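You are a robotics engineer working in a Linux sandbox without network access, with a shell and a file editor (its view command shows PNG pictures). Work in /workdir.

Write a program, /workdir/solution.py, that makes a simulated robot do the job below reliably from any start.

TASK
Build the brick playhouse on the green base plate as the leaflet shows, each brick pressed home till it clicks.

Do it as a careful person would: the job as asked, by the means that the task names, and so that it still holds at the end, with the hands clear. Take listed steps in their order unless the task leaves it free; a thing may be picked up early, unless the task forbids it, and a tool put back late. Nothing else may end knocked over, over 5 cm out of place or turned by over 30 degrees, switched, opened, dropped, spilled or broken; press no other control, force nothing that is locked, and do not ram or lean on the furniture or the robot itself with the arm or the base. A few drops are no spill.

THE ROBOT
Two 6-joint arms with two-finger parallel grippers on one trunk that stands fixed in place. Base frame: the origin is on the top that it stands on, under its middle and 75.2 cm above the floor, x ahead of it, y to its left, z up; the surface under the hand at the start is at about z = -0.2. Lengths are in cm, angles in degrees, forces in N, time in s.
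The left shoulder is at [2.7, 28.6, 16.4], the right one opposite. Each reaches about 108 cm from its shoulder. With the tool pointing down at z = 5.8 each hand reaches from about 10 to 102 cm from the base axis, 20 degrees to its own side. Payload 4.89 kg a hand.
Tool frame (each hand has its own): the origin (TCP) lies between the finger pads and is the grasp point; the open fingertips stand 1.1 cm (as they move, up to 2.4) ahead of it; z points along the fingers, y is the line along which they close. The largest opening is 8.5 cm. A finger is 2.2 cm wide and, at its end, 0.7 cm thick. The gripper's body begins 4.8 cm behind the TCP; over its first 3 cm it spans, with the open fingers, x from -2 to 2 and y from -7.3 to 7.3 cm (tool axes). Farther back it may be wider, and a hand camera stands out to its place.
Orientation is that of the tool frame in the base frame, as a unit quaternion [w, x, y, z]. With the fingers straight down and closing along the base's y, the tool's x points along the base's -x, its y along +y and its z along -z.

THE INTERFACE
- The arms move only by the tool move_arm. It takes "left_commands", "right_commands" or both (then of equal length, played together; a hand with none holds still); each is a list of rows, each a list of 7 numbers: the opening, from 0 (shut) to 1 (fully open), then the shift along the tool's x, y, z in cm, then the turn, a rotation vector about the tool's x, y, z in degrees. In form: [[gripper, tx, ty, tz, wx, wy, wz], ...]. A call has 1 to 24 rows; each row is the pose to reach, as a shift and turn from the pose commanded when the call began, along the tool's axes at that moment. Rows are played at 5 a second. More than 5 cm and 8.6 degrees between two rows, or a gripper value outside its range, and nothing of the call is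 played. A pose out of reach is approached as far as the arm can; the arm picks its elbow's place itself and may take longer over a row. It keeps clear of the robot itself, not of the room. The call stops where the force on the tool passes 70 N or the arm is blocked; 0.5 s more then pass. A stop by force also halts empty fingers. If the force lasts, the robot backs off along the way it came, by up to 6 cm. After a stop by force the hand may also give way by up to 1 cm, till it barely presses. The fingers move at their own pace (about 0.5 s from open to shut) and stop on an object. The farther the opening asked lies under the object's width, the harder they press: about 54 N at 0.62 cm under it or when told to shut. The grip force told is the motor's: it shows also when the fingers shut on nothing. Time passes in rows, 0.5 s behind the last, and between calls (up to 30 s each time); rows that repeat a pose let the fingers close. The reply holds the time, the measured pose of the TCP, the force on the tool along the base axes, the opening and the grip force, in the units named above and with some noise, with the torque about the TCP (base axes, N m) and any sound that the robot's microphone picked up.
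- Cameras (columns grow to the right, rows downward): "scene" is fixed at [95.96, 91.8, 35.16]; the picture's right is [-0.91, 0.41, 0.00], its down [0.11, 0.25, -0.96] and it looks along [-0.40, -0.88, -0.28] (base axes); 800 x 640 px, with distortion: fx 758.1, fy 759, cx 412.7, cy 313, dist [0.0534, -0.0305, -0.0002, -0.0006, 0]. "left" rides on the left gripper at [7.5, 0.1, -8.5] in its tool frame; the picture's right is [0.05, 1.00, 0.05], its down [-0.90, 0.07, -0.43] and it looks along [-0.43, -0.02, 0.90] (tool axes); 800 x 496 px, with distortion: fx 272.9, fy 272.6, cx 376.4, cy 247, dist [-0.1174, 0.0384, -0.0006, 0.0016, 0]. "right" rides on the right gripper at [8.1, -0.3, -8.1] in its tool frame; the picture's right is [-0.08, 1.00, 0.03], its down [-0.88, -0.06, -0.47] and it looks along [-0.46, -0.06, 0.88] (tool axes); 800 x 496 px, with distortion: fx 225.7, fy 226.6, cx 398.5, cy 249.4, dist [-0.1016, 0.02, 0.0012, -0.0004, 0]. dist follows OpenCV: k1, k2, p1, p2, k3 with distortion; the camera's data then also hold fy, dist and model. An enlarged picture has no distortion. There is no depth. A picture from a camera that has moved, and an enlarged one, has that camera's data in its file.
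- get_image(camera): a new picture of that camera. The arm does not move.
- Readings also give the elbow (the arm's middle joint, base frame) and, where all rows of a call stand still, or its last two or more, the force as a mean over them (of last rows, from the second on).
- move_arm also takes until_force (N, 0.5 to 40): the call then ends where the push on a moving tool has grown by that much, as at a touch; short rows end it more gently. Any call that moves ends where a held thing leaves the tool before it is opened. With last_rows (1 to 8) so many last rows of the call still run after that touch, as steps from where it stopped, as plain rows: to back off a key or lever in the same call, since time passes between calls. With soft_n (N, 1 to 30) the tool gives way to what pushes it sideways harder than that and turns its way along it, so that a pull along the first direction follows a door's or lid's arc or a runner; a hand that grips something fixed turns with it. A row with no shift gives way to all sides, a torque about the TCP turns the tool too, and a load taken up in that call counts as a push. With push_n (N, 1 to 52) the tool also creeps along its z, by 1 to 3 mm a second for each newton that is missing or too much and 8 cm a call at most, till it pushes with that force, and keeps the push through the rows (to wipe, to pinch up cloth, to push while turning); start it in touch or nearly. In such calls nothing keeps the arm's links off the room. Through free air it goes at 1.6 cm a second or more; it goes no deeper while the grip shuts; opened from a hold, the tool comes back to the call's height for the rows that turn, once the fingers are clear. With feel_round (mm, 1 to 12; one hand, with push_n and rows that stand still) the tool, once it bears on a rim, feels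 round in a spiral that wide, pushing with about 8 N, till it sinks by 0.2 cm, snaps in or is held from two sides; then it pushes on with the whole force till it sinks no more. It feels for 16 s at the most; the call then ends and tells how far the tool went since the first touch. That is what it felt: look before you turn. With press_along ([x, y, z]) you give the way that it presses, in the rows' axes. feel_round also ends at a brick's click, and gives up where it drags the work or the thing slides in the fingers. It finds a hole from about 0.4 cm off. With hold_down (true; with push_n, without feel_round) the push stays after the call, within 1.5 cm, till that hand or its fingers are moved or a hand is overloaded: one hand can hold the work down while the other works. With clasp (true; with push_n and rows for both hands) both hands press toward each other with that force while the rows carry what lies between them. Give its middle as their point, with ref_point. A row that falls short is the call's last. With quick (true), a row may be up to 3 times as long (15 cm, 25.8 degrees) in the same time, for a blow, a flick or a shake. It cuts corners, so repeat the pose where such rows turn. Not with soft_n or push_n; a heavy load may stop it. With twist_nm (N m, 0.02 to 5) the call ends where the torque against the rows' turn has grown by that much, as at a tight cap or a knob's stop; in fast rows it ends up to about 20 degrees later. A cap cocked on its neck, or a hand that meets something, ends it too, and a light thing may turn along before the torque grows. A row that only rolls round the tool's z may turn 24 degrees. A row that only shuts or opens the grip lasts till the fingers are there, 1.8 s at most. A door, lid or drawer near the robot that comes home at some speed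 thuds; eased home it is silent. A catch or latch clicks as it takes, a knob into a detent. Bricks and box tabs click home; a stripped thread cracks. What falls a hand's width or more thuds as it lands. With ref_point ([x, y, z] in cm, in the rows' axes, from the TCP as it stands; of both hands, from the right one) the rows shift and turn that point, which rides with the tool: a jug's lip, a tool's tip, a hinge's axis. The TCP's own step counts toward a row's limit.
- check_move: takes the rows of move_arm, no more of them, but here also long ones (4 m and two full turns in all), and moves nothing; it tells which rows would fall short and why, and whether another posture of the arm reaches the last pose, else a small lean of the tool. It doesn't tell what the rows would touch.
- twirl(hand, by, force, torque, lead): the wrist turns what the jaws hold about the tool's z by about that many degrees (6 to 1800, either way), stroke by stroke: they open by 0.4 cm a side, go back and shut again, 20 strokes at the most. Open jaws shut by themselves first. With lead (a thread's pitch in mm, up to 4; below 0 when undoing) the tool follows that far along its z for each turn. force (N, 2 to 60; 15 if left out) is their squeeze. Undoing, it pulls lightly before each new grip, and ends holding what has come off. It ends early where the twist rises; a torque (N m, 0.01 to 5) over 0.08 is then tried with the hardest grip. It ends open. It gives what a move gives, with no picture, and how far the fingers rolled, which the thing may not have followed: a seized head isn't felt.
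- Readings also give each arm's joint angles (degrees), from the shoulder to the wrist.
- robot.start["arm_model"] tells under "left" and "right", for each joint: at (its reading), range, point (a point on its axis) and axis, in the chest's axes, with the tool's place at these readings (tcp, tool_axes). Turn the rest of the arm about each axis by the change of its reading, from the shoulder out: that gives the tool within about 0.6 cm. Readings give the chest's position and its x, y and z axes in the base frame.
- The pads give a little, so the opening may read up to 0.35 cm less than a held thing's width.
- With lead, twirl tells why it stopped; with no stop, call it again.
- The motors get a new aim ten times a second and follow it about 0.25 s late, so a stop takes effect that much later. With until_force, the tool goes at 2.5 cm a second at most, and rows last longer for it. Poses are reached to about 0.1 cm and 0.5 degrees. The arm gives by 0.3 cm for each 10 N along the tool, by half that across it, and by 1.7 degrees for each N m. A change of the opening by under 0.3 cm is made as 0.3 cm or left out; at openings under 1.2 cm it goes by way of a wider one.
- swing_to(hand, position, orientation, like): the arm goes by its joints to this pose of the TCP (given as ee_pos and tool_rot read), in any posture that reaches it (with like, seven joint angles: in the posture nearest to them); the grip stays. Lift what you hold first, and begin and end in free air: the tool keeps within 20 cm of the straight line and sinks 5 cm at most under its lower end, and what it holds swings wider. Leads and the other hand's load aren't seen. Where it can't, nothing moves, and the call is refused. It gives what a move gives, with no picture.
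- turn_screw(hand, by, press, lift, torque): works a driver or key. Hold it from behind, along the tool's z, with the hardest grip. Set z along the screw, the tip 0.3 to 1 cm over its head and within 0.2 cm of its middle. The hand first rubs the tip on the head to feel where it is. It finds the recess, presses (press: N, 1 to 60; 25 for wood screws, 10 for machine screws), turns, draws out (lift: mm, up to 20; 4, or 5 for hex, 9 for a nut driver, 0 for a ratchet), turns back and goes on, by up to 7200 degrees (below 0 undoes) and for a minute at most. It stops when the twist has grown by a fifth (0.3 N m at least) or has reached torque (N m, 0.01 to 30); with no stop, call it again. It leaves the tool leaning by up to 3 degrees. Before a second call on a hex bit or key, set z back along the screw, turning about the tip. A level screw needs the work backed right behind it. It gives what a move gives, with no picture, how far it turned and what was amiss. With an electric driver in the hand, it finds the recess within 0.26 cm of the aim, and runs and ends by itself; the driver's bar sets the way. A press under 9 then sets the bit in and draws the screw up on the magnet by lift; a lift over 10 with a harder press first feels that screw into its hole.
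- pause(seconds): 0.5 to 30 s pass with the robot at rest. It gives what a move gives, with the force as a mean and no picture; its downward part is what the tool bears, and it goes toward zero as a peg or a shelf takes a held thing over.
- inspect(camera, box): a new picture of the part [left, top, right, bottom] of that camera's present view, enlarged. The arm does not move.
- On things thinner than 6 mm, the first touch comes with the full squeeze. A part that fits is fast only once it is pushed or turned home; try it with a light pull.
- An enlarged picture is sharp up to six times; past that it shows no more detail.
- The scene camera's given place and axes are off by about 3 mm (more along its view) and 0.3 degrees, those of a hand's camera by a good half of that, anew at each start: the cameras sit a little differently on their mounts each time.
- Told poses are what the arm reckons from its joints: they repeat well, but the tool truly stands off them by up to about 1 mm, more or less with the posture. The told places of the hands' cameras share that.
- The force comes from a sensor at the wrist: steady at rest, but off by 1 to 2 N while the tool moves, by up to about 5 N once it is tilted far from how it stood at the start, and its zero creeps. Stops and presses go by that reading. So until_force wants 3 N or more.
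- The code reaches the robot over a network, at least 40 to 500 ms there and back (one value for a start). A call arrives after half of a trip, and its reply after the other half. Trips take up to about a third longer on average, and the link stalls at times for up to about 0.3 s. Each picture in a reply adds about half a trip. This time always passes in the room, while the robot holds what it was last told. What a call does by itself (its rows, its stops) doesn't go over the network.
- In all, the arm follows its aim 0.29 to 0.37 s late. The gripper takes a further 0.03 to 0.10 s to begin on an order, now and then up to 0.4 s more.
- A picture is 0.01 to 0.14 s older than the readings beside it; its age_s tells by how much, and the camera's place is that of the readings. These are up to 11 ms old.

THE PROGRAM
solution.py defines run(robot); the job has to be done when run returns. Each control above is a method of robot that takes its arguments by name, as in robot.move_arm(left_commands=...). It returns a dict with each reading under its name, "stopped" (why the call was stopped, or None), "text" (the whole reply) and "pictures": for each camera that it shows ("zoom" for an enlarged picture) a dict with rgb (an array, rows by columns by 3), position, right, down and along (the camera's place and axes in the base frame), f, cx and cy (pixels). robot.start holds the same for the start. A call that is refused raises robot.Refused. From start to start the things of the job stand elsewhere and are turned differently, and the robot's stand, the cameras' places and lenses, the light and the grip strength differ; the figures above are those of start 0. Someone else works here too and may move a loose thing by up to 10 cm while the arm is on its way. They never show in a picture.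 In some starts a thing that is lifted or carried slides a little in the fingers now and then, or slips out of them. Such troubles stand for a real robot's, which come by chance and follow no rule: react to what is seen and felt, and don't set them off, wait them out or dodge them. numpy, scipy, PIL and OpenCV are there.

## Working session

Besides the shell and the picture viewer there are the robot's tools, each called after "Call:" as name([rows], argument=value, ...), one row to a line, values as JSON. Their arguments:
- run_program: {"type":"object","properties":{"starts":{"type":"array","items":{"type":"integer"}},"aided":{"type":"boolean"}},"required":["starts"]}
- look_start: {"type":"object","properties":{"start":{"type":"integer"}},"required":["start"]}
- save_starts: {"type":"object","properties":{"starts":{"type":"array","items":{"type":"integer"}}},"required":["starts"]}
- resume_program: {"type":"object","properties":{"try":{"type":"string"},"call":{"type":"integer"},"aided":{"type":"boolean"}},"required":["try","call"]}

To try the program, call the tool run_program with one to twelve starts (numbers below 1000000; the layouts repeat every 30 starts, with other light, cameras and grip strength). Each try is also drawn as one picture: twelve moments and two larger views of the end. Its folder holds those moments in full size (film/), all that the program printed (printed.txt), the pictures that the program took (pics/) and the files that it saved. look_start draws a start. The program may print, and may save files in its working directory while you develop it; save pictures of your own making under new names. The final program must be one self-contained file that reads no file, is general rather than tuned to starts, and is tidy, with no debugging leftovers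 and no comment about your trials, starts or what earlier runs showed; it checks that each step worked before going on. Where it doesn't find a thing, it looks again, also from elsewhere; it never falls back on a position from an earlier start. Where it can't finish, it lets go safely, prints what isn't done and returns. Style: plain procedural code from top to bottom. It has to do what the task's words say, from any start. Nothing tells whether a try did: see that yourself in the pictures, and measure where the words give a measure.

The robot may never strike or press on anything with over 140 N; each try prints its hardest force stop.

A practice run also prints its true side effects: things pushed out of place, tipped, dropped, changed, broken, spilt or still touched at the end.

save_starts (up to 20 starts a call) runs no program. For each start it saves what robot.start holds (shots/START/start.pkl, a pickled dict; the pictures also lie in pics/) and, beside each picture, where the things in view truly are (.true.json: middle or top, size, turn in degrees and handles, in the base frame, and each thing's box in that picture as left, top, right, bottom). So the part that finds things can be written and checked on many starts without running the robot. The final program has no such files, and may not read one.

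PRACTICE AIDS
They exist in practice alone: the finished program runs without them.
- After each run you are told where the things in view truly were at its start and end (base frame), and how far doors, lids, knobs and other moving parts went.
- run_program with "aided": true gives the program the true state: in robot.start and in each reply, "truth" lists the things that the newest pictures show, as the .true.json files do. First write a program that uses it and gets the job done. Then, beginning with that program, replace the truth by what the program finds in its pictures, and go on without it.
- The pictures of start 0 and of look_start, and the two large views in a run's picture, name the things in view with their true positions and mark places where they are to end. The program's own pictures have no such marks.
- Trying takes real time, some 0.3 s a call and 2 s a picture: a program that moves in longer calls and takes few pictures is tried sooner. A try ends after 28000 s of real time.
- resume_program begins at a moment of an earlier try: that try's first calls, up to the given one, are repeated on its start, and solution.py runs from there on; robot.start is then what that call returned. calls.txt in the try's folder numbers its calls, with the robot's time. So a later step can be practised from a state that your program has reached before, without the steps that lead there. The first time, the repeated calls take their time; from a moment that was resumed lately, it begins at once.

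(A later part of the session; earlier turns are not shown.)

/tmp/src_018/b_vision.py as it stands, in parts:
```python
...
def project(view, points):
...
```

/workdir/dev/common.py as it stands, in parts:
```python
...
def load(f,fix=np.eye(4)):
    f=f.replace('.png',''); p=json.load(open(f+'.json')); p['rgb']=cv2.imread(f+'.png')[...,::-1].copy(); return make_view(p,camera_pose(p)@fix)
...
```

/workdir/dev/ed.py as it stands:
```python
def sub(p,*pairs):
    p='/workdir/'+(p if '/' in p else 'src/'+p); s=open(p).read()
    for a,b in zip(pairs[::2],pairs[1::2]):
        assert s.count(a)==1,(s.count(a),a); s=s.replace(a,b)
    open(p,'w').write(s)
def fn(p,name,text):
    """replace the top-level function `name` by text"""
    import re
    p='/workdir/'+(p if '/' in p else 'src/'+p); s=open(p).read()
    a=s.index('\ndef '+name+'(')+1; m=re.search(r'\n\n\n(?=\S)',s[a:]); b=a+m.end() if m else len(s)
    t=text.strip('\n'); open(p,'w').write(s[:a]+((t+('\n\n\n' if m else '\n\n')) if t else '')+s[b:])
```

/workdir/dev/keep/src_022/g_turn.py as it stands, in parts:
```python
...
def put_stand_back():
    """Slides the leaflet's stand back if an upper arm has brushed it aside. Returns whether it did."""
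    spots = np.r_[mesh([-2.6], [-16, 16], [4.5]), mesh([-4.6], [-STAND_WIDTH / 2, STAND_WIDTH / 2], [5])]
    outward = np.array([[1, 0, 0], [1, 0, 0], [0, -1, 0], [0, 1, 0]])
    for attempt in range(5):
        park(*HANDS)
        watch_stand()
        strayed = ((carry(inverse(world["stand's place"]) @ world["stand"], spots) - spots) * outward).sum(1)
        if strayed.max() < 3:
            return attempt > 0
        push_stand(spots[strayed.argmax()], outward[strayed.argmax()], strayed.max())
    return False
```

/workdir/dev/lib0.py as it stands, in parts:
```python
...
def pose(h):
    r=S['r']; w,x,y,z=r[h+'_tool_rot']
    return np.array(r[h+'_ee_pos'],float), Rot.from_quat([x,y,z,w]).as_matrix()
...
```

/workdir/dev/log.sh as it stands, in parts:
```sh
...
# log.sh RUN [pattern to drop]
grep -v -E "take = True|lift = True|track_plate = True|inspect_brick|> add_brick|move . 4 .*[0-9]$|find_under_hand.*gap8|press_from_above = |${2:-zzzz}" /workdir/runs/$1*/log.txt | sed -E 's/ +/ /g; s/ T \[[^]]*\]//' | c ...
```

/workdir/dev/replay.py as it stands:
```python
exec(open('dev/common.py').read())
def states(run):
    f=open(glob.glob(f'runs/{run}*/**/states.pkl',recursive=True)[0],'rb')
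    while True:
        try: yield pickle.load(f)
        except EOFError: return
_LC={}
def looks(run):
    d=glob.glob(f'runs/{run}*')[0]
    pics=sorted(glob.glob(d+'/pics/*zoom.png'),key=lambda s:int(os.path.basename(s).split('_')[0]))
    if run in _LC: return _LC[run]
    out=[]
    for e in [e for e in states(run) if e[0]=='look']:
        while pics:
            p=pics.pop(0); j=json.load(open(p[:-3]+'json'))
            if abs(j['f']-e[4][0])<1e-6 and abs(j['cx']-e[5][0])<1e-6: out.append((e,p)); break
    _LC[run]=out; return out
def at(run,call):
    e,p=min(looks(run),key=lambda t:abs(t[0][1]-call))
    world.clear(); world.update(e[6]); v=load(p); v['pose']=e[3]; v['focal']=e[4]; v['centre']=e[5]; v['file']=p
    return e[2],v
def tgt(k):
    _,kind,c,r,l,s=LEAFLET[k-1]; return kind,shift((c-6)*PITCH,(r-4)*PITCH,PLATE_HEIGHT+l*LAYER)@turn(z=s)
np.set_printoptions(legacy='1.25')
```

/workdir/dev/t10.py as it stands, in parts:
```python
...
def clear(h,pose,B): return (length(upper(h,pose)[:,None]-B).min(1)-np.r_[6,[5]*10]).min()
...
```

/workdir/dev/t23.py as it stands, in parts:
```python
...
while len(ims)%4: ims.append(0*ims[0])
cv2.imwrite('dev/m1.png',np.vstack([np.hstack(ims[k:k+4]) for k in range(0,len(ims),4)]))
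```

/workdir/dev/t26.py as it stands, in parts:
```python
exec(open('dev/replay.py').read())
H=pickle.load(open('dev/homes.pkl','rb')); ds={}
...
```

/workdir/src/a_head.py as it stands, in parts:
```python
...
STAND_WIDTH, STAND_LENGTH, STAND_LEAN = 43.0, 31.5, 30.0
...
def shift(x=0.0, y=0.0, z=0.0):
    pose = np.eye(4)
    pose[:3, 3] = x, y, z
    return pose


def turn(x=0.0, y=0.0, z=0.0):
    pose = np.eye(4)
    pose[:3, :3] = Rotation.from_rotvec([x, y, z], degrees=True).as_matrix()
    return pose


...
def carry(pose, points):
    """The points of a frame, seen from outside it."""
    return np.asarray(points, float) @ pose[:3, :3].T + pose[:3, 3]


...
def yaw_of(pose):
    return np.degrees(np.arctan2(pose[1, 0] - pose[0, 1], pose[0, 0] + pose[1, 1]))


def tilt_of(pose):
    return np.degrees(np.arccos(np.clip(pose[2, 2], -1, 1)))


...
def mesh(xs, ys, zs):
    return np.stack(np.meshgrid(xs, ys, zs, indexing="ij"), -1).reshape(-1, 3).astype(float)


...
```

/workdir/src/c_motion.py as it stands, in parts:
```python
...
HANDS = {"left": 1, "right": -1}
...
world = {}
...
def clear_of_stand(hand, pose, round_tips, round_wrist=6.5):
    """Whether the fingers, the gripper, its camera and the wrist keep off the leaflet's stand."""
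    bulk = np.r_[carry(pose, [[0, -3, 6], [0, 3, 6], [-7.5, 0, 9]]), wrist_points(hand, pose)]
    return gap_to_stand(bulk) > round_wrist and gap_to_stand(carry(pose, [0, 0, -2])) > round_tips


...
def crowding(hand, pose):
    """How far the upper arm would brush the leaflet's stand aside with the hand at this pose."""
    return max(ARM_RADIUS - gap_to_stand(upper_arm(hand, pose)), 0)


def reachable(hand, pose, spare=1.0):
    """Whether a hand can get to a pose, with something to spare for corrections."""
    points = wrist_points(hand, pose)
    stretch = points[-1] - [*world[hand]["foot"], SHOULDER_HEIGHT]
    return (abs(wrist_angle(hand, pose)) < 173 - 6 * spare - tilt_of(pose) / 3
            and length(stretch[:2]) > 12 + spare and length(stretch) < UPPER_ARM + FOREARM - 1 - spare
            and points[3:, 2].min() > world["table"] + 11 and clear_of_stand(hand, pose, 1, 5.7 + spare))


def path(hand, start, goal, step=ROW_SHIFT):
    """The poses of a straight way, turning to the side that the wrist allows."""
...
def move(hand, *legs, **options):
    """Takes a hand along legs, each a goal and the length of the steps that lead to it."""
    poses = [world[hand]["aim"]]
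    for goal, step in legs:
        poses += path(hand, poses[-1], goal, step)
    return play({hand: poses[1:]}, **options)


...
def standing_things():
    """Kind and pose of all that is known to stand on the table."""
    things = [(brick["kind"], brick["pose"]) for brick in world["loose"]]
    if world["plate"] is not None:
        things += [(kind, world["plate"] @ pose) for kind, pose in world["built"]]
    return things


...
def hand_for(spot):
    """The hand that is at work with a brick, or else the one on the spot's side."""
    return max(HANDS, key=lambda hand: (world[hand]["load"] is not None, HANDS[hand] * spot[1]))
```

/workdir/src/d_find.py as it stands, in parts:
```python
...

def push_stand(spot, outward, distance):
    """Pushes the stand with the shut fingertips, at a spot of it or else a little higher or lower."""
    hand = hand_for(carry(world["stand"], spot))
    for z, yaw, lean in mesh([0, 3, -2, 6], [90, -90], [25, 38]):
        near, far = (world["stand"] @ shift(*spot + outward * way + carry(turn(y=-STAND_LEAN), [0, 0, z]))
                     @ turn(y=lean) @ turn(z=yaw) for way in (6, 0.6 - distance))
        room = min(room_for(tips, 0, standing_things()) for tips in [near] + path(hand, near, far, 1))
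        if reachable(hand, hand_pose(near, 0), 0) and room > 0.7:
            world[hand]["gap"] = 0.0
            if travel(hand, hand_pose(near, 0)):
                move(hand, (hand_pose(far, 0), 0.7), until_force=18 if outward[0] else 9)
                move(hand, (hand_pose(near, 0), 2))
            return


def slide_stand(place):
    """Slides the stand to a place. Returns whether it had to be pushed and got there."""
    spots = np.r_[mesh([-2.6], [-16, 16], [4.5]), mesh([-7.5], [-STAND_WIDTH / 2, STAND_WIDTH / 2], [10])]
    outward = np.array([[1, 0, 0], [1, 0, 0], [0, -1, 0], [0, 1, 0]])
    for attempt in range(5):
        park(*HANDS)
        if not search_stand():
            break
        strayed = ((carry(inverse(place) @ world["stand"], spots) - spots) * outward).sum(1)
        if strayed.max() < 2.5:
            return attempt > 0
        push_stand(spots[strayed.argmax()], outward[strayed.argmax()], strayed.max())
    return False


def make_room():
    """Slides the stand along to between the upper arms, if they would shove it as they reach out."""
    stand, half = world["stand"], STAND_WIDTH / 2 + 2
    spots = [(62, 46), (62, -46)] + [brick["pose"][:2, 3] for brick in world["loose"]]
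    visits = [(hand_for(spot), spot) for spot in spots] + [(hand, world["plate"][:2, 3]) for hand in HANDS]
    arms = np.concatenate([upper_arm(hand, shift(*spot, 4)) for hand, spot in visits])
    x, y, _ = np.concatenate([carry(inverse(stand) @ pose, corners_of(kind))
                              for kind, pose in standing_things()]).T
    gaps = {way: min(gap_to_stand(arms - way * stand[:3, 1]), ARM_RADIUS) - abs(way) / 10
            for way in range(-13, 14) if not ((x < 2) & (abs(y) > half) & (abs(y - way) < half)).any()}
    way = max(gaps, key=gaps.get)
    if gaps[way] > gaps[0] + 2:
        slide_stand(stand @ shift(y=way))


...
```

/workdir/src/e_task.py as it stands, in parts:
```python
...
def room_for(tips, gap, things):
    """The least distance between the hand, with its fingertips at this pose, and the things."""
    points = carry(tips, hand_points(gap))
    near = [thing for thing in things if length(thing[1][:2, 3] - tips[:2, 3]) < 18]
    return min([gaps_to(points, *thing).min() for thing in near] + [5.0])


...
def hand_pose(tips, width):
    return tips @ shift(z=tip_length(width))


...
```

Call:
run_program(starts=[1,9,22,25])

```text
start 1: the program ran to its end; ended at 243 s after 115 calls; force stops 0; side effects: none; picture: runs/023_start1/film.png
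truly, at the start (base frame, cm): green base plate middle [50.9, 2.3, 0.0], turned 21.0 degrees; brown two-by-four brick middle [51.0, 47.7, 1.5], turned 8.0 degrees; brown two-by-four brick middle [50.4, -24.4, 1.5], turned -72.0 degrees; brown two-by-four brick middle [66.7, 41.4, 1.5], turned 3.0 degrees; white one-by-two window frame middle [70.0, -39.2, 2.4], turned 99.0 degrees; yellow two-by-four brick middle [49.3, -34.9, 1.5], turned -87.0 degrees; yellow two-by-four brick middle [63.9, 50.2, 1.5], turned 48.0 degrees; yellow two-by-two brick middle [58.3, 35.9, 1.5], turned -99.0 degrees; yellow two-by-two brick middle [48.5, -16.0, 1.5], turned -134.0 degrees; yellow two-by-four brick middle [43.5, -23.9, 1.5], turned 164.0 degrees; yellow two-by-four brick middle [56.1, 28.1, 1.5], turned -67.0 degrees; yellow two-by-six brick middle [43.5, 25.9, 1.5], turned -11.0 degrees; red three-by-three sloped brick middle [62.2, -14.0, 1.5], turned 122.0 degrees; red three-by-three sloped brick middle [56.4, -27.9, 1.5], turned 164.0 degrees; red three-by-three sloped brick middle [40.8, -33.9, 1.5], turned 49.0 degrees; red three-by-three sloped brick middle [57.1, -20.7, 1.5], turned 151.0 degrees
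truly, at the end (base frame, cm): green base plate middle [50.9, 2.3, 0.0], turned 21.0 degrees; brown two-by-four brick middle [56.5, 1.1, 1.3], turned 21.0 degrees; brown two-by-four brick middle [50.4, -24.4, 1.5], turned -72.0 degrees; brown two-by-four brick middle [66.7, 41.4, 1.5], turned 3.0 degrees; white one-by-two window frame middle [70.0, -39.2, 2.4], turned 99.0 degrees; yellow two-by-four brick middle [49.3, -34.9, 1.5], turned -87.0 degrees; yellow two-by-four brick middle [63.9, 50.2, 1.5], turned 48.0 degrees; yellow two-by-two brick middle [58.3, 35.9, 1.5], turned -99.0 degrees; yellow two-by-two brick middle [48.5, -16.0, 1.5], turned -134.0 degrees; yellow two-by-four brick middle [43.5, -23.9, 1.5], turned 164.0 degrees; yellow two-by-four brick middle [56.1, 28.1, 1.5], turned -67.0 degrees; yellow two-by-six brick middle [43.5, 25.9, 1.5], turned -11.0 degrees; red three-by-three sloped brick middle [62.2, -14.0, 1.5], turned 122.0 degrees; red three-by-three sloped brick middle [56.4, -27.9, 1.5], turned 164.0 degrees; red three-by-three sloped brick middle [40.8, -33.9, 1.5], turned 49.0 degrees; red three-by-three sloped brick middle [57.1, -20.7, 1.5], turned 151.0 degrees
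No brown 2x4 could be found, fetched and set.
Not done: the brown 2x4 of step 2.
Not done: the brown 2x4 of step 2.
Not done: the window of step 3.
Not done: the yellow 2x4 of step 4.
Not done: the yellow 2x4 of step 4.
Not done: the yellow 2x2 of step 4.
Not done: the yellow 2x2 of step 4.
Not done: the yellow 2x4 of step 5.
Not done: the yellow 2x4 of step 5.
Not done: the yellow 2x6 of step 6.
Not done: the roof slope of step 7.
Not done: the roof slope of step 7.
Not done: the roof slope of step 8.
Not done: the roof slope of step 8.
Not done: the grey 2x2 of step 8.
Not done: the blue 2x2 of step 9.
Not done: the blue 2x2 of step 9.
Not done: the light blue 2x6 of step 10.
built 1 real 258

start 9: the program ran to its end; ended at 181 s after 92 calls; force stops 0; side effects: none; picture: runs/023_start9/film.png
truly, at the start (base frame, cm): green base plate middle [51.6, -11.3, 0.2], turned 174.0 degrees; brown two-by-four brick middle [52.0, -45.4, 1.6], turned 158.0 degrees; brown two-by-four brick middle [57.4, -29.0, 1.6], turned 61.0 degrees; brown two-by-four brick middle [33.3, -51.2, 1.6], turned -103.0 degrees; white one-by-two window frame middle [65.1, 16.0, 2.6], turned -21.0 degrees; yellow two-by-four brick middle [50.3, 30.5, 1.6], turned 83.0 degrees; yellow two-by-four brick middle [60.7, 21.2, 1.6], turned -104.0 degrees; yellow two-by-two brick middle [38.0, -37.5, 1.6], turned 91.0 degrees; yellow two-by-two brick middle [69.0, 9.5, 1.6], turned 172.0 degrees; yellow two-by-four brick middle [39.4, 23.4, 1.6], turned -46.0 degrees; yellow two-by-four brick middle [48.7, -32.5, 1.6], turned 30.0 degrees; yellow two-by-six brick middle [35.6, -31.2, 1.6], turned -122.0 degrees; red three-by-three sloped brick middle [65.4, 28.4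, 1.6], turned -105.0 degrees; red three-by-three sloped brick middle [68.8, -28.3, 0.8], turned -62.0 degrees; red three-by-three sloped brick middle [42.1, 14.3, 1.6], turned 87.0 degrees; red three-by-three sloped brick middle [57.2, 29.0, 1.6], turned 19.0 degrees
truly, at the end (base frame, cm): green base plate middle [51.6, -11.4, 0.2], turned 174.0 degrees; brown two-by-four brick middle [52.0, -45.4, 1.6], turned 158.0 degrees; brown two-by-four brick middle [57.4, -29.0, 1.6], turned 61.0 degrees; brown two-by-four brick middle [56.0, -15.1, 1.5], turned -6.0 degrees; white one-by-two window frame middle [65.1, 16.0, 2.6], turned -21.0 degrees; yellow two-by-four brick middle [50.3, 30.5, 1.6], turned 83.0 degrees; yellow two-by-four brick middle [60.7, 21.2, 1.6], turned -104.0 degrees; yellow two-by-two brick middle [38.0, -37.5, 1.6], turned 91.0 degrees; yellow two-by-two brick middle [69.0, 9.5, 1.6], turned 172.0 degrees; yellow two-by-four brick middle [39.4, 23.4, 1.6], turned -46.0 degrees; yellow two-by-four brick middle [48.7, -32.5, 1.6], turned 30.0 degrees; yellow two-by-six brick middle [35.6, -31.2, 1.6], turned -122.0 degrees; red three-by-three sloped brick middle [65.4, 28.4, 1.6], turned -105.0 degrees; red three-by-three sloped brick middle [68.8, -28.3, 0.8], turned -62.0 degrees; red three-by-three sloped brick middle [42.1, 14.3, 1.6], turned 87.0 degrees; red three-by-three sloped brick middle [57.2, 29.0, 1.6], turned 19.0 degrees
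No brown 2x4 could be found, fetched and set.
Not done: the brown 2x4 of step 2.
Not done: the brown 2x4 of step 2.
Not done: the window of step 3.
Not done: the yellow 2x4 of step 4.
Not done: the yellow 2x4 of step 4.
Not done: the yellow 2x2 of step 4.
Not done: the yellow 2x2 of step 4.
Not done: the yellow 2x4 of step 5.
Not done: the yellow 2x4 of step 5.
Not done: the yellow 2x6 of step 6.
Not done: the roof slope of step 7.
Not done: the roof slope of step 7.
Not done: the roof slope of step 8.
Not done: the roof slope of step 8.
Not done: the grey 2x2 of step 8.
Not done: the blue 2x2 of step 9.
Not done: the blue 2x2 of step 9.
Not done: the light blue 2x6 of step 10.
built 1 real 197

start 22: the program ran to its end; ended at 305 s after 134 calls; force stops 0; side effects: none; picture: runs/023_start22/film.png
truly, at the start (base frame, cm): green base plate middle [49.9, 7.1, -0.4], turned -14.0 degrees; brown two-by-four brick middle [37.3, -22.5, 1.1], turned -160.0 degrees; brown two-by-four brick middle [43.3, -16.6, 1.1], turned -135.0 degrees; brown two-by-four brick middle [71.7, 39.0, 1.1], turned -70.0 degrees; white one-by-two window frame middle [45.9, -35.1, 2.0], turned 53.0 degrees; yellow two-by-four brick middle [71.0, 30.4, 1.1], turned 131.0 degrees; yellow two-by-four brick middle [39.5, 52.1, 1.1], turned 159.0 degrees; yellow two-by-two brick middle [63.4, -12.1, 1.1], turned 57.0 degrees; yellow two-by-two brick middle [53.4, 43.8, 1.1], turned -133.0 degrees; yellow two-by-four brick middle [52.8, -36.1, 1.1], turned -49.0 degrees; yellow two-by-four brick middle [53.3, 34.3, 1.1], turned -167.0 degrees; yellow two-by-six brick middle [59.7, 51.7, 1.1], turned -19.0 degrees; red three-by-three sloped brick middle [59.2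, -18.3, 1.1], turned 169.0 degrees; red three-by-three sloped brick middle [52.6, -12.4, 1.1], turned 107.0 degrees; red three-by-three sloped brick middle [37.0, -33.7, 1.1], turned 31.0 degrees; red three-by-three sloped brick middle [51.4, -24.9, 1.1], turned 158.0 degrees
truly, at the end (base frame, cm): green base plate middle [42.0, 1.0, -0.4], turned -17.0 degrees; brown two-by-four brick middle [37.3, -22.5, 1.1], turned -160.0 degrees; brown two-by-four brick middle [45.7, -3.5, 0.9], turned 163.0 degrees; brown two-by-four brick middle [71.7, 39.0, 1.1], turned -70.0 degrees; white one-by-two window frame middle [45.9, -35.1, 2.0], turned 53.0 degrees; yellow two-by-four brick middle [71.0, 30.4, 1.1], turned 131.0 degrees; yellow two-by-four brick middle [39.5, 52.1, 1.1], turned 159.0 degrees; yellow two-by-two brick middle [63.4, -12.1, 1.1], turned 57.0 degrees; yellow two-by-two brick middle [53.4, 43.8, 1.1], turned -133.0 degrees; yellow two-by-four brick middle [52.8, -36.1, 1.1], turned -49.0 degrees; yellow two-by-four brick middle [53.3, 34.3, 1.1], turned -167.0 degrees; yellow two-by-six brick middle [59.7, 51.7, 1.1], turned -19.0 degrees; red three-by-three sloped brick middle [59.2, -18.3, 1.1], turned 169.0 degrees; red three-by-three sloped brick middle [52.6, -12.4, 1.1], turned 107.0 degrees; red three-by-three sloped brick middle [37.0, -33.7, 1.1], turned 31.0 degrees; red three-by-three sloped brick middle [51.4, -24.9, 1.1], turned 158.0 degrees
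No brown 2x4 could be found, fetched and set.
Not done: the brown 2x4 of step 2.
Not done: the brown 2x4 of step 2.
Not done: the window of step 3.
Not done: the yellow 2x4 of step 4.
Not done: the yellow 2x4 of step 4.
Not done: the yellow 2x2 of step 4.
Not done: the yellow 2x2 of step 4.
Not done: the yellow 2x4 of step 5.
Not done: the yellow 2x4 of step 5.
Not done: the yellow 2x6 of step 6.
Not done: the roof slope of step 7.
Not done: the roof slope of step 7.
Not done: the roof slope of step 8.
Not done: the roof slope of step 8.
Not done: the grey 2x2 of step 8.
Not done: the blue 2x2 of step 9.
Not done: the blue 2x2 of step 9.
Not done: the light blue 2x6 of step 10.
built 1 real 324

start 25: the program ran to its end; ended at 227 s after 113 calls; force stops 0; side effects: none; picture: runs/023_start25/film.png
truly, at the start (base frame, cm): green base plate middle [52.2, 4.1, -0.5], turned -5.0 degrees; brown two-by-four brick middle [35.8, -19.3, 1.0], turned 157.0 degrees; brown two-by-four brick middle [61.0, 33.2, 1.0], turned 67.0 degrees; brown two-by-four brick middle [65.2, 41.9, 1.0], turned -18.0 degrees; white one-by-two window frame middle [35.4, -32.0, 1.9], turned 134.0 degrees; yellow two-by-four brick middle [50.6, 53.8, 0.7], turned 105.0 degrees; yellow two-by-four brick middle [49.0, 36.2, 1.0], turned 180.0 degrees; yellow two-by-two brick middle [38.3, -9.0, 1.0], turned -82.0 degrees; yellow two-by-two brick middle [67.6, 32.4, 1.0], turned 90.0 degrees; yellow two-by-four brick middle [56.8, -32.4, 1.0], turned -105.0 degrees; yellow two-by-four brick middle [42.7, -17.1, 1.0], turned -43.0 degrees; yellow two-by-six brick middle [44.2, 46.3, 1.0], turned -103.0 degrees; red three-by-three sloped brick middle [60.5, -14.4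, 1.0], turned 96.0 degrees; red three-by-three sloped brick middle [45.6, -35.5, 1.0], turned -129.0 degrees; red three-by-three sloped brick middle [33.7, -13.4, 1.0], turned 89.0 degrees; red three-by-three sloped brick middle [53.8, -18.9, 1.0], turned 70.0 degrees
truly, at the end (base frame, cm): green base plate middle [52.3, 4.1, -0.5], turned -6.0 degrees; brown two-by-four brick middle [35.8, -19.3, 1.0], turned 157.0 degrees; brown two-by-four brick middle [61.0, 33.2, 1.0], turned 67.0 degrees; brown two-by-four brick middle [56.7, 0.5, 0.8], turned -6.0 degrees; white one-by-two window frame middle [35.4, -32.0, 1.9], turned 134.0 degrees; yellow two-by-four brick middle [50.6, 53.8, 0.7], turned 105.0 degrees; yellow two-by-four brick middle [49.0, 36.2, 1.0], turned 180.0 degrees; yellow two-by-two brick middle [38.3, -9.0, 1.0], turned -82.0 degrees; yellow two-by-two brick middle [67.6, 32.4, 1.0], turned 90.0 degrees; yellow two-by-four brick middle [56.8, -32.4, 1.0], turned -105.0 degrees; yellow two-by-four brick middle [42.7, -17.1, 1.0], turned -43.0 degrees; yellow two-by-six brick middle [44.2, 46.3, 1.0], turned -103.0 degrees; red three-by-three sloped brick middle [60.5, -14.4, 1.0], turned 96.0 degrees; red three-by-three sloped brick middle [45.6, -35.5, 1.0], turned -129.0 degrees; red three-by-three sloped brick middle [33.7, -13.4, 1.0], turned 89.0 degrees; red three-by-three sloped brick middle [53.8, -18.9, 1.0], turned 70.0 degrees
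No brown 2x4 could be found, fetched and set.
Not done: the brown 2x4 of step 2.
Not done: the brown 2x4 of step 2.
Not done: the window of step 3.
Not done: the yellow 2x4 of step 4.
Not done: the yellow 2x4 of step 4.
Not done: the yellow 2x2 of step 4.
Not done: the yellow 2x2 of step 4.
Not done: the yellow 2x4 of step 5.
Not done: the yellow 2x4 of step 5.
Not done: the yellow 2x6 of step 6.
Not done: the roof slope of step 7.
Not done: the roof slope of step 7.
Not done: the roof slope of step 8.
Not done: the roof slope of step 8.
Not done: the grey 2x2 of step 8.
Not done: the blue 2x2 of step 9.
Not done: the blue 2x2 of step 9.
Not done: the light blue 2x6 of step 10.
built 1 real 247
```

```bash
cd /workdir && for s in 1 9 22 25; do echo "--- $s"; grep -E "watch_stand|> push_stand|move . (9|18) |leant|=== brick|survey =|calibrate =|find_plate" runs/023_start$s/log.txt | sed -E 's/ +/ /g; s/T \[[^]]*\]//' | cut -c1-135; done; python3 dev/stand.py 023; grep leant runs/020_start17/log.txt | sed -E 's/ +/ /g; s/T \[[^]]*\]//' | cut -c1-150 | sed -n '3,12p'
```

```text
--- 1
[1] watch_stand True [30.9 10.2 0. ]y11.1t[0. 0.]
[6] find_plate = True 
[15] calibrate = True [50.88 2.28 -0.6 ]y-159.2t[0. 0.] [-0.02 -0.38 0.14]y-0.2t[0.1 0. ] 
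[16] move l [35.97 39.04 31.92]y0.0t[-0.1 -0.1] F [0.0, -0.6, 0.0]  gap 0.0 the left upper arm leant on something, up to 6 N
[25] calibrate = True [50.87 2.31 -0.58]y-159.1t[0. 0.] [-0.05 -0.03 -0.07]y-0.1t[-0. 0.2] 
[34] watch_stand True [32.7 10.3 0. ]y6.6t[0. 0.]
[34] > push_stand ([-7.5 21.5 10. ], [0 1 0], 6.274)
[36] move l 9 [24.5 25.29 12.22]y96.6t[24.9 -0.1] F [-0.4, 1.3, 1.1]  gap 0.0
[39] watch_stand True [33.3 4.2 0. ]y5.1t[0. 0.]
[39] > push_stand ([-2.6 16. 4.5], [1 0 0], 2.887)
[41] move l 18 [28.14 19.82 6.81]y95.2t[25. 0.] F [3.1, 0.6, 6.0]  gap 0.0
[44] watch_stand True [32.1 4.3 0. ]y6.9t[0. 0.]
[62] survey = None 
[62] === brick 1 t 122.4 real 131
[66] watch_stand True [33.2 4.1 0. ]y4.2t[0. 0.]
[87] === brick 2 t 159.9 real 175
[89] > push_stand ([ -7.5 -21.5 10. ], [ 0 -1 0], 5.191)
[91] move r 9 [ 28.12 -13.08 12.25]y93.4t[24.8 -0.1] F [0.2, -1.7, 0.3]  gap 0.0
[94] watch_stand True [33.1 9.9 0. ]y4.5t[0. 0.]
[94] > push_stand ([-2.6 16. 4.5], [1 0 0], 3.957)
[96] move l 18 [27.03 25.5 6.85]y94.5t[24.8 0. ] F [2.5, 0.2, 4.0]  gap 0.0
[99] watch_stand True [32.3 10.1 0. ]y5.1t[0. 0.]
[99] > push_stand ([-2.6 16. 4.5], [1 0 0], 3.041)
[101] move l 18 [27. 25.7 6.8]y95.0t[24.8 -0. ] F [2.3, -0.1, 4.4]  gap 0.0
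[104] > push_stand ([-2.6 16. 4.5], [1 0 0], 3.040)
[106] move l 18 [26.93 25.96 6.76]y94.1t[24.8 0. ] F [3.9, 0.4, 4.6]  gap 0.0
[109] watch_stand True [31.9 10.7 0. ]y3.9t[0. 0.]
[109] > push_stand ([-2.6 16. 4.5], [1 0 0], 3.103)
[111] move l 18 [26.82 26.39 6.86]y93.9t[24.8 -0. ] F [3.0, 0.6, 4.5]  gap 0.0
--- 9
[1] watch_stand True [27.4 -9.6 0. ]y1.8t[0. 0.]
[7] find_plate = True 
[16] calibrate = True [ 51.54 -11.32 -0.42]y173.9t[0. 0.] [-0.04 -0.02 0.12]y-0.2t[-0.2 0.1] 
[26] calibrate = True [ 51.57 -11.28 -0.41]y174.0t[0. 0.] [ 0.06 -0.25 -0.45]y-0.1t[-0.1 0.2] 
[35] > push_stand ([ -7.5 -21.5 10. ], [ 0 -1 0], 8.890)
[37] move r 9 [ 21.92 -22.88 12.21]y92.3t[25. 0.1] F [1.7, 0.8, 1.4]  gap 0.0
[40] watch_stand True [27.5 -0.9 0. ]y2.7t[0. 0.]
[58] survey = None 
[58] === brick 1 t 116.6 real 127
[83] === brick 2 t 157.0 real 173
[85] > push_stand ([-7.5 21.5 10. ], [0 1 0], 8.434)
[87] move l 9 [20.24 12.35 12.22]y92.8t[25. 0.2] F [0.0, 1.3, 0.3]  gap 0.0
[90] watch_stand True [ 27.8 -10.6 0. ]y2.1t[0. 0.]
--- 22
[1] watch_stand True [30.9 7.6 0. ]y-12.9t[0. 0.]
[6] find_plate = True 
[15] calibrate = False [50.26 7.1 -1.18]y-14.3t[-0. 0.1] [0. 0. 0.]y0.0t[0. 0.] 
[19] find_plate = True 
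[29] calibrate = True [42.01 0.92 -0.95]y-17.2t[0. 0.] [-0.02 -0.26 -0.37]y0.1t[-0. -0.] 
[39] calibrate = True [42.02 1.01 -0.93]y-16.8t[0. 0.] [-0.11 0.17 0.31]y-0.1t[-0.3 -0.1] 
[57] > push_stand ([-7.5 21.5 10. ], [0 1 0], 9.605)
[59] move l 9 [29.51 29.03 12.26]y76.1t[25.1 -0.3] F [-0.3, 0.4, 0.6]  gap 0.0 stopped in row 12 
[62] watch_stand True [30.3 5.9 0. ]y-14.1t[0. 0.]
[62] > push_stand ([-7.5 21.5 10. ], [0 1 0], 8.361)
[64] move l 9 [28.17 23.81 12.3 ]y75.8t[24.8 -0. ] F [-0.4, 0.1, 1.0]  gap 0.0 stopped in row 17 
[67] watch_stand True [28.9 0.3 0. ]y-15.6t[0. 0.]
[67] > push_stand ([-7.5 21.5 10. ], [0 1 0], 2.767)
[69] move l 9 [28.26 22.06 12.23]y74.4t[25. -0.3] F [-0.4, 0.2, 0.7]  gap 0.0 stopped in row 12 
[72] watch_stand True [28.6 -1.2 0. ]y-15.9t[0. 0.]
[81] survey = None 
[81] === brick 1 t 186.1 real 190
[107] === brick 2 t 234.9 real 256
[109] > push_stand ([ -7.5 -21.5 10. ], [ 0 -1 0], 8.744)
[112] > push_stand ([ -7.5 -21.5 10. ], [ 0 -1 0], 8.669)
[114] move r 9 [ 18.8 -15.22 14.13]y73.5t[37.8 0.5] F [5.1, -4.9, 5.7]  gap 0.0
[115] move r 9 [ 18.99 -14.49 13.69]y73.6t[37.6 0.3] F [-0.8, -0.7, 0.6]  gap 0.0 stopped in row 3 (
[118] > push_stand ([ -7.5 -21.5 10. ], [ 0 -1 0], 8.763)
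[120] move r 9 [ 17.23 -18.16 12.71]y73.8t[37.9 0.2] F [-0.3, -1.4, 0.3]  gap 0.0 stopped in row 12 
[123] watch_stand True [28.9 2.2 0. ]y-16.8t[0. 0.]
[123] > push_stand ([ -7.5 -21.5 10. ], [ 0 -1 0], 5.150)
[125] move r 9 [ 17.12 -16.55 12.78]y73.3t[38.1 -0.1] F [-0.8, -0.9, 0.3]  gap 0.0 stopped in row 13 
[128] watch_stand True [29.3 3.8 0. ]y-16.2t[0. 0.]
[128] > push_stand ([ -7.5 -21.5 10. ], [ 0 -1 0], 3.594)
[130] move r 9 [ 17.4 -13.83 12.11]y73.8t[25.1 0.1] F [-0.4, -0.2, 0.6]  gap 0.0 stopped in row 12 
--- 25
[1] watch_stand True [30.4 11.1 0. ]y-5.1t[0. 0.]
[8] find_plate = True 
[18] calibrate = True [52.27 4.14 -1.04]y-5.8t[0. 0.] [ 0.01 -0.12 -0.32]y0.2t[-0.1 0.1] 
[19] move l [35.78 38.97 31.85]y-0.1t[-0.1 -0.1] F [-0.1, 0.1, -0.4]  gap 0.0 the left upper arm leant on something, up to 9 N
[28] calibrate = True [52.29 4.17 -1.06]y-5.3t[0. 0.] [-0.14 0.01 0.34]y-0.3t[-0.1 -0.2] 
[37] watch_stand True [31.7 10.9 0. ]y-8.1t[0. 0.]
[37] > push_stand ([-7.5 21.5 10. ], [0 1 0], 11.279)
[39] move l 9 [27.31 26.36 12.22]y81.9t[25. -0.3] F [0.1, 0.0, 0.3]  gap 0.0 stopped in row 20 
[42] watch_stand True [30. 1.9 0. ]y-9.9t[0. 0.]
[60] survey = None 
[60] === brick 1 t 103.9 real 121
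[85] === brick 2 t 139.8 real 163
[87] > push_stand ([ -7.5 -21.5 10. ], [ 0 -1 0], 8.076)
[89] move r 9 [ 20.94 -10.31 12.16]y79.8t[25. 0.] F [-0.3, 0.3, 0.2]  gap 0.0
[92] > push_stand ([ -7.5 -21.5 10. ], [ 0 -1 0], 8.407)
[94] move r 9 [ 21.04 -10.39 12.14]y79.6t[25.1 0.1] F [-0.4, -0.2, 0.2]  gap 0.0
[97] > push_stand ([ -7.5 -21.5 10. ], [ 0 -1 0], 8.126)
[99] move r 9 [ 20.77 -10.4 12.21]y79.7t[25.1 -0. ] F [-0.2, 0.1, -0.3]  gap 0.0
[102] > push_stand ([ -7.5 -21.5 10. ], [ 0 -1 0], 8.456)
[104] move r 9 [ 21.1 -10.4 12.19]y79.7t[25.1 -0. ] F [-0.6, -0.2, -0.1]  gap 0.0
[107] > push_stand ([ -7.5 -21.5 10. ], [ 0 -1 0], 8.216)
[109] move r 9 [ 20.94 -10.37 12.13]y79.8t[25. -0.2] F [-0.6, -0.3, 0.2]  gap 0.0
023_start1 [31.1  9.9 11.4] moved [ 0.6  0.9 -7.5]
023_start9 [27.3 -9.5  3.2] moved [ 0.3 -1.2  0.3]
023_start22 [ 30.6   7.  -13. ] moved [-0.6 -0.6 -1.6]
023_start25 [30.7 10.7 -4.2] moved [-0.8 -8.8 -5.6]
[147] move r 4 [ 71.37 -25.09 4.47]y50.8t[-0. -0.4] F [0.9, -0.2, 0.1]  gap 4.13 the right upper arm leant on something, up to 26 N
[148] move r [ 71.38 -25.14 4.47]y50.8t[-0.1 -0.5] F [0.7, -0.3, 0.9]  gap 3.17 the right upper arm leant on something, up to 26 N
[149] move r [ 71.38 -25.14 5.57]y50.8t[-0.1 -0.5] F [0.2, -0.8, -1.0]  gap 3.17 the right upper arm leant on something, up to 25 N
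[151] move r [ 59.94 -11.27 8.08]y-72.8t[-0.1 0.1] F [0.3, -0.3, 0.0]  gap 3.17 the right upper arm leant on something, up to 14 N
[371] move r [ 67.01 -36.16 6.78]y-79.1t[-1.2 -0.2] F [0.5, -1.0, 0.5]  gap 8.47 the right upper arm leant on something, up to 20 N
[373] move r [ 66.96 -36.26 4.98]y-78.6t[-0.3 -0.2] F [0.6, 0.0, 0.9]  gap 5.81 the right upper arm leant on something, up to 34 N
[374] move r 4 [ 67.01 -36.24 2.98]y-78.6t[-0.1 -0.2] F [0.6, 0.6, 0.2]  gap 5.81 the right upper arm leant on something, up to 52 N
[375] move r [ 67.04 -36.27 3. ]y-78.4t[ 0.1 -0.3] F [0.7, 0.2, 1.4]  gap 4.75 the right upper arm leant on something, up to 52 N
[376] move r [ 66.99 -36.24 4.02]y-78.4t[ 0.1 -0.3] F [1.4, -0.6, -0.6]  gap 4.75 the right upper arm leant on something, up to 48 N
[378] move r [ 56.28 -10.82 11.73]y17.5t[0.2 0.1] F [1.1, 0.4, -0.4]  gap 4.75 the right upper arm leant on something, up to 31 N
```

```bash
cd /workdir && sed -n '/^\[10[89]\]/p;/^\[11[0-9]\]/p' runs/023_start22/log.txt | cut -c1-330; sed -n '108,118p' runs/023_start22/calls.txt | cut -c1-200; ls runs/023_start25/film runs/023_start22/film; python3 - <<'E'
import cv2,glob,numpy as np
ims=[]
for r in ('25','22'):
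    fs=sorted(glob.glob(f'runs/023_start{r}/film/*.png')+glob.glob(f'runs/023_start{r}/film/*.jpg'))
    print([cv2.imread(f).shape for f in fs][-3:])
E
```

```text
[109]  > push_stand ([ -7.5 -21.5  10. ], [ 0 -1  0], 8.744)
[110]     move r [ 17.8  -27.74  23.51]y64.4t[32.4  5.4] F [-1.0, -0.6, 0.3] T [0.09, -0.17, -0.1] gap 0.0 right hand out of reach, approached as far as the arm can: row 11 (row 11: the arm would meet the robot's body; short by 0.7 cm and 2.0 degrees) stopped in row 12 (right hand): the arm was blocked (arm near the robot's body
[110]  push_stand = None   
[112]  > push_stand ([ -7.5 -21.5  10. ], [ 0 -1  0], 8.669)
[113]     move r [ 16.   -26.46  22.64]y71.4t[36.5  1.6] F [-0.3, -1.4, 0.6] T [0.15, -0.14, -0.12] gap 0.0 right hand out of reach, approached as far as the arm can: row 11 (row 11: the arm would meet the robot's body; short by 0.9 cm and 3.0 degrees)
[114]     move r 9 [ 18.8  -15.22  14.13]y73.5t[37.8  0.5] F [5.1, -4.9, 5.7] T [0.1, -0.14, -0.06] gap 0.0
[115]     move r 9 [ 18.99 -14.49  13.69]y73.6t[37.6  0.3] F [-0.8, -0.7, 0.6] T [0.11, -0.17, -0.11] gap 0.0 stopped in row 3 (
[116]     move r [ 15.84 -24.85  12.29]y73.8t[37.7  0.3] F [-0.5, -0.5, 0.9] T [0.09, -0.17, -0.07] gap 0.0 right hand out of reach, approached as far as the arm can: row 7 (row 7: the arm would meet the robot's body; short by 1.2 cm and 0.0 degrees)
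[116]  push_stand = None   
[117]    move r [ 15.83 -24.85  13.52]y73.9t[37.7  0.4] F [-0.5, -0.8, 0.2] T [0.13, -0.12, -0.12] gap 0.0 right hand out of reach, approached as far as the arm can: row 1 (row 1: the arm would meet the robot's body; short by 3.3 cm and 0.0 degrees)
[118]  > push_stand ([ -7.5 -21.5  10. ], [ 0 -1  0], 8.763)
[119]     move r [ 15.84 -24.85  13.51]y73.9t[37.7  0.4] F [-0.6, -0.8, 0.5] T [0.14, -0.15, -0.13] gap 0.0 right hand out of reach, approached as far as the arm can: row 1 (row 1: the arm would meet the robot's body; short by 4.5 cm and 0.0 degrees)
108 239.0 s move_arm
109 239.4 s get_image
110 244.0 s move_arm
111 247.3 s move_arm
112 247.7 s get_image
113 252.4 s move_arm
114 259.2 s move_arm
115 261.0 s move_arm
116 263.5 s move_arm
117 264.8 s move_arm
118 265.2 s get_image
runs/023_start22/film:
00_0s.png
01_20s.png
02_42s.png
03_69s.png
04_97s.png
05_125s.png
06_141s.png
07_173s.png
08_207s.png
09_239s.png
10_265s.png
11_305s.png

runs/023_start25/film:
00_0s.png
01_16s.png
02_40s.png
03_58s.png
04_80s.png
05_98s.png
06_111s.png
07_136s.png
08_154s.png
09_177s.png
10_210s.png
11_227s.png
[(400, 640, 3), (400, 640, 3), (400, 640, 3)]
[(400, 640, 3), (400, 640, 3), (400, 640, 3)]
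```

View /workdir/runs/023_start25/film.png

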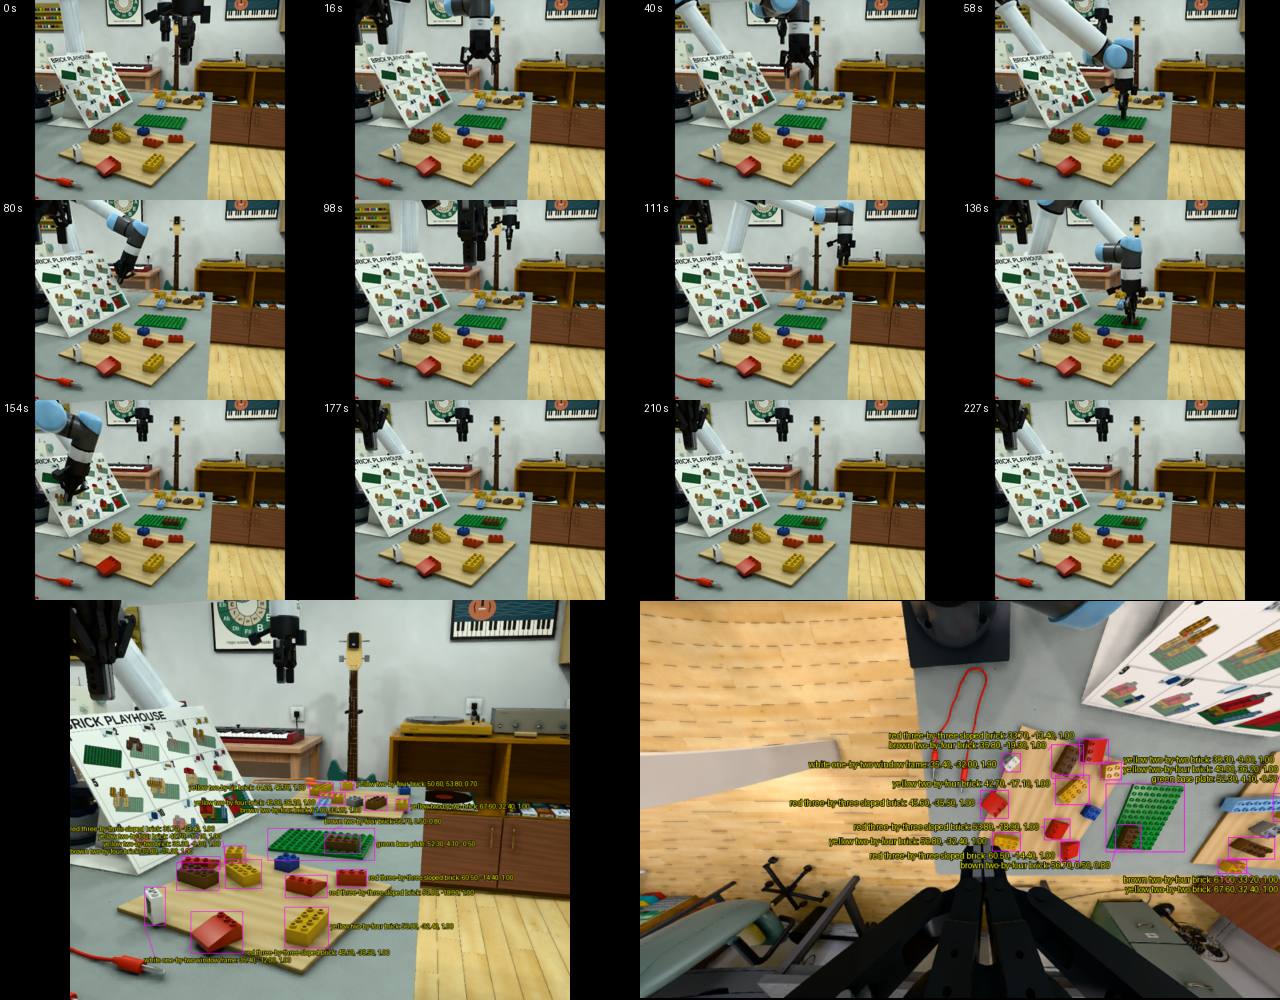

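```bash
cd /workdir && ls runs/023_start22/pics | grep scene.png | tr '\n' ' '; python3 - <<'E'
exec(open('dev/replay.py').read())
fs=sorted(glob.glob('runs/023_start22/pics/*scene.png'),key=lambda s:int(os.path.basename(s).split('_')[0]))
ims=[]
for f in (fs[2],fs[3],fs[4],fs[-3]):
    v=load(f); u=project(v,mesh([12,42],[-28,32],[-1,14])); lo=np.maximum(u.min(0),0).astype(int); hi=u.max(0).astype(int)
    im=cv2.imread(f)[lo[1]:hi[1],lo[0]:hi[0]]; im=cv2.resize(im,None,fx=640/im.shape[1],fy=640/im.shape[1],interpolation=cv2.INTER_CUBIC); cv2.putText(im,os.path.basename(f),(5,20),0,.6,(0,0,255),2); ims.append(im)
cv2.imwrite('dev/m1.png',np.vstack([np.hstack(ims[:2]),np.hstack(ims[2:])]))
E
```

```text
000_scene.png 001_scene.png 075_scene.png 081_scene.png 087_scene.png 093_scene.png 108_scene.png 116_scene.png 135_scene.png 138_scene.png 145_scene.png 150_scene.png 155_scene.png 160_scene.png 
```

View /workdir/dev/m1.png

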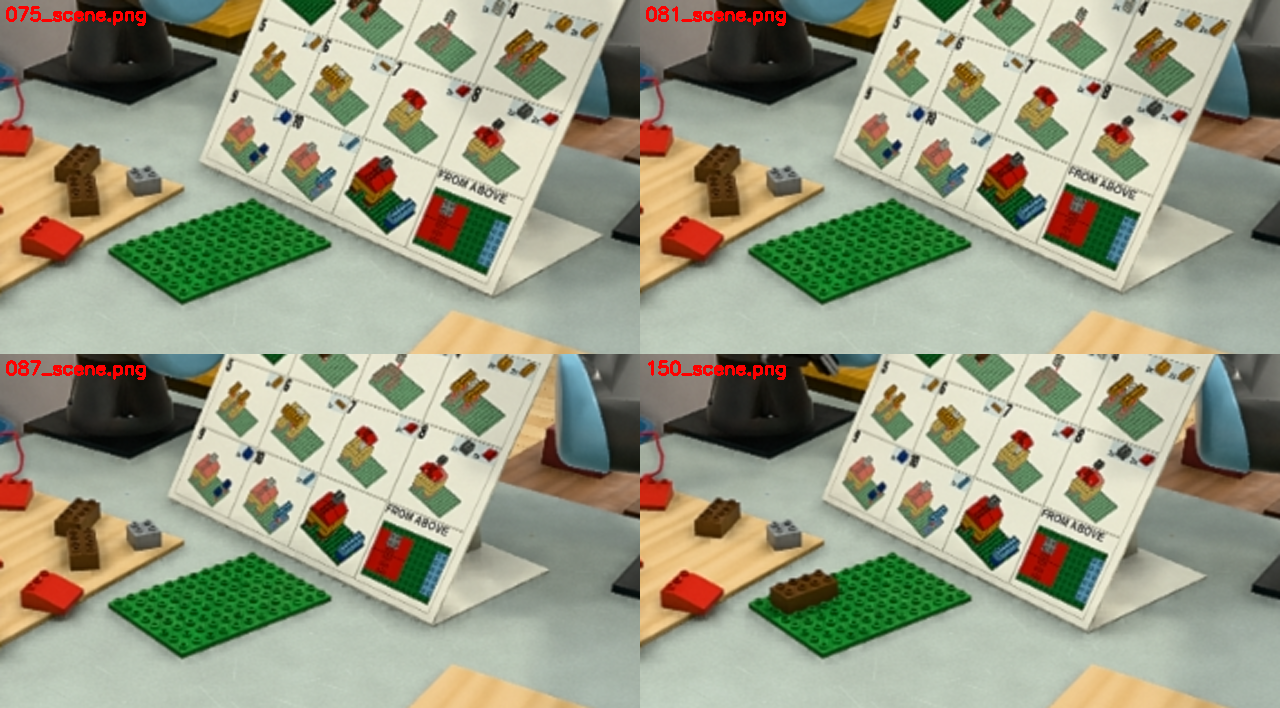

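```bash
cd /workdir && python3 - <<'E'
exec(open('dev/ed.py').read())
fn('d_find.py','push_stand','''
def push_stand(spot, outward, distance):
    """Pushes the stand with the shut fingertips, at a spot of it or else higher or lower on its face."""
    hand = hand_for(carry(world["stand"], spot))
    for z, yaw, lean in mesh([0, 3, -3.5, -7, 6], [90, -90], [25, 38]):
        near, far = (world["stand"] @ shift(*spot + outward * way + carry(turn(y=-STAND_LEAN), [0, 0, z]))
                     @ turn(y=lean) @ turn(z=yaw) for way in (6, 0.6 - distance))
        room = min(room_for(tips, 0, standing_things()) for tips in [near] + path(hand, near, far, 1))
        if reachable(hand, hand_pose(near, 0), 0) and room > 0.7 and near[2, 3] > 2:
            world[hand]["gap"] = 0.0
            if travel(hand, hand_pose(near, 0)):
                move(hand, (hand_pose(far, 0), 0.7), until_force=18)
                move(hand, (hand_pose(near, 0), 2))
            return
''')
sub('d_find.py','mesh([-7.5], [-STAND_WIDTH / 2, STAND_WIDTH / 2], [10])','mesh([-8.6], [-STAND_WIDTH / 2, STAND_WIDTH / 2], [8.5])',
'''        if strayed.max() < 2.5:''','''        if strayed.max() < 3:''',
'''outward[strayed.argmax()], strayed.max())''','''outward[strayed.argmax()], strayed.max() + attempt / 2)''',
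'''gaps[way] > gaps[0] + 2:''','''gaps[way] > gaps[0] + 3:''')
sub('c_motion.py','''            and points[3:, 2].min() > world["table"] + 11 and clear_of_stand(hand, pose, 1, 5.7 + spare))''',
'''            and points[3:, 2].min() > world["table"] + 11 and pose[0, 3] > 18
            and clear_of_stand(hand, pose, 1, 5.7 + spare))''')
E
cat > dev/t27.py <<'E'
exec(open('dev/replay.py').read())
H=pickle.load(open('dev/homes.pkl','rb')); ds={}
for d in sorted(glob.glob('runs/0*')):
    if d[5:8] in ('014','015','016','018','020','022','023'): ds[int(d.split('start')[1])]=d
def park(*h): pass
def search_stand(): return True
_ps=push_stand
def travel(hand,goal): print(hand[0],goal[:3,3].round(1),round(yaw_of(goal)),round(tilt_of(goal)),'cr %.1f'%crowding(hand,goal),end=' | '); return False
def push_stand(spot,out,dist):
    print('push %.0f'%dist,end=' '); _ps(spot,out,dist); world['stand']=world['stand']@shift(*(-out*dist))
for s,d in sorted(ds.items(),key=lambda t:t[0]%30):
    e=next(e for e in states(d[5:]) if e[0]=='brick'); world.clear(); world.update(e[2])
    st=pickle.load(open(f'shots/{s%30}/start.pkl','rb'))
    for h in HANDS: world[h]['load']=None; world[h]['foot']=np.array(st["arm_model"][h]["point"][0][:2])
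    world['stand']=home=H[s] if s<30 else world.get("stand's place",H[s%30])
    make_room()
    if world['stand'] is not home: slide_stand(home); print(' <-',s)
E
python3 dev/t27.py; python3 dev/build.py stop=0; cat > dev/x5.py <<'E'

import builtins as _b
def print(*a, **k):
    if k or not str(a[0]).startswith('Not done'): _b.print(*a, **k)
E
python3 dev/build.py stop=0 extra=dev/x5.py
```

```text
push 7 l [18.6 35.8 10.4] 101 38 cr 3.4 | push 7 r [ 30.1 -25.1  10.7] 101 25 cr 0.0 |  <- 1
push 7 l [19.1 35.7 10.4] 101 38 cr 2.9 | push 7 r [ 30.6 -25.2  10.7] 101 25 cr 0.0 |  <- 31
push 8 l [21.9 35.8 10.7] 88 25 cr 0.0 | push 8 r [ 19.9 -27.1  10.7] 88 25 cr 0.0 |  <- 8
push 9 r [ 21.1 -37.3  10.7] 93 25 cr 0.7 | push 9 l [18.2 26.7 10.4] 93 38 cr 0.0 |  <- 9
push 10 r [ 24.6 -36.5  10.7] 93 25 cr 0.0 | push 10 l [21.6 28.4 10.7] 93 25 cr 0.0 |  <- 10
push 5 l [23.9 32.7 10.7] 90 25 cr 0.0 | push 5 r [ 23.6 -27.3  10.7] 90 25 cr 0.0 |  <- 11
push 6 l [21.  33.2 10.7] 89 25 cr 0.0 | push 6 r [ 20.4 -27.8  10.7] 89 25 cr 0.0 |  <- 12
push 8 r [ 23.3 -35.6  10.7] 92 25 cr 0.0 | push 8 l [21.3 27.3 10.7] 92 25 cr 0.0 |  <- 17
push 5 l [20.4 33.1 10.7] 92 25 cr 0.0 | push 5 r [ 22.2 -26.8  10.7] 92 25 cr 0.0 |  <- 18
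push 9 r [ 23.1 -36.   10.7] 92 25 cr 0.0 | push 9 l [20.8 28.  10.7] 92 25 cr 0.0 |  <- 24
push 12 l [25.3 39.2 10.7] 85 25 cr 0.0 | push 12 r [ 19.3 -27.6  10.7] 85 25 cr 0.0 |  <- 25
```

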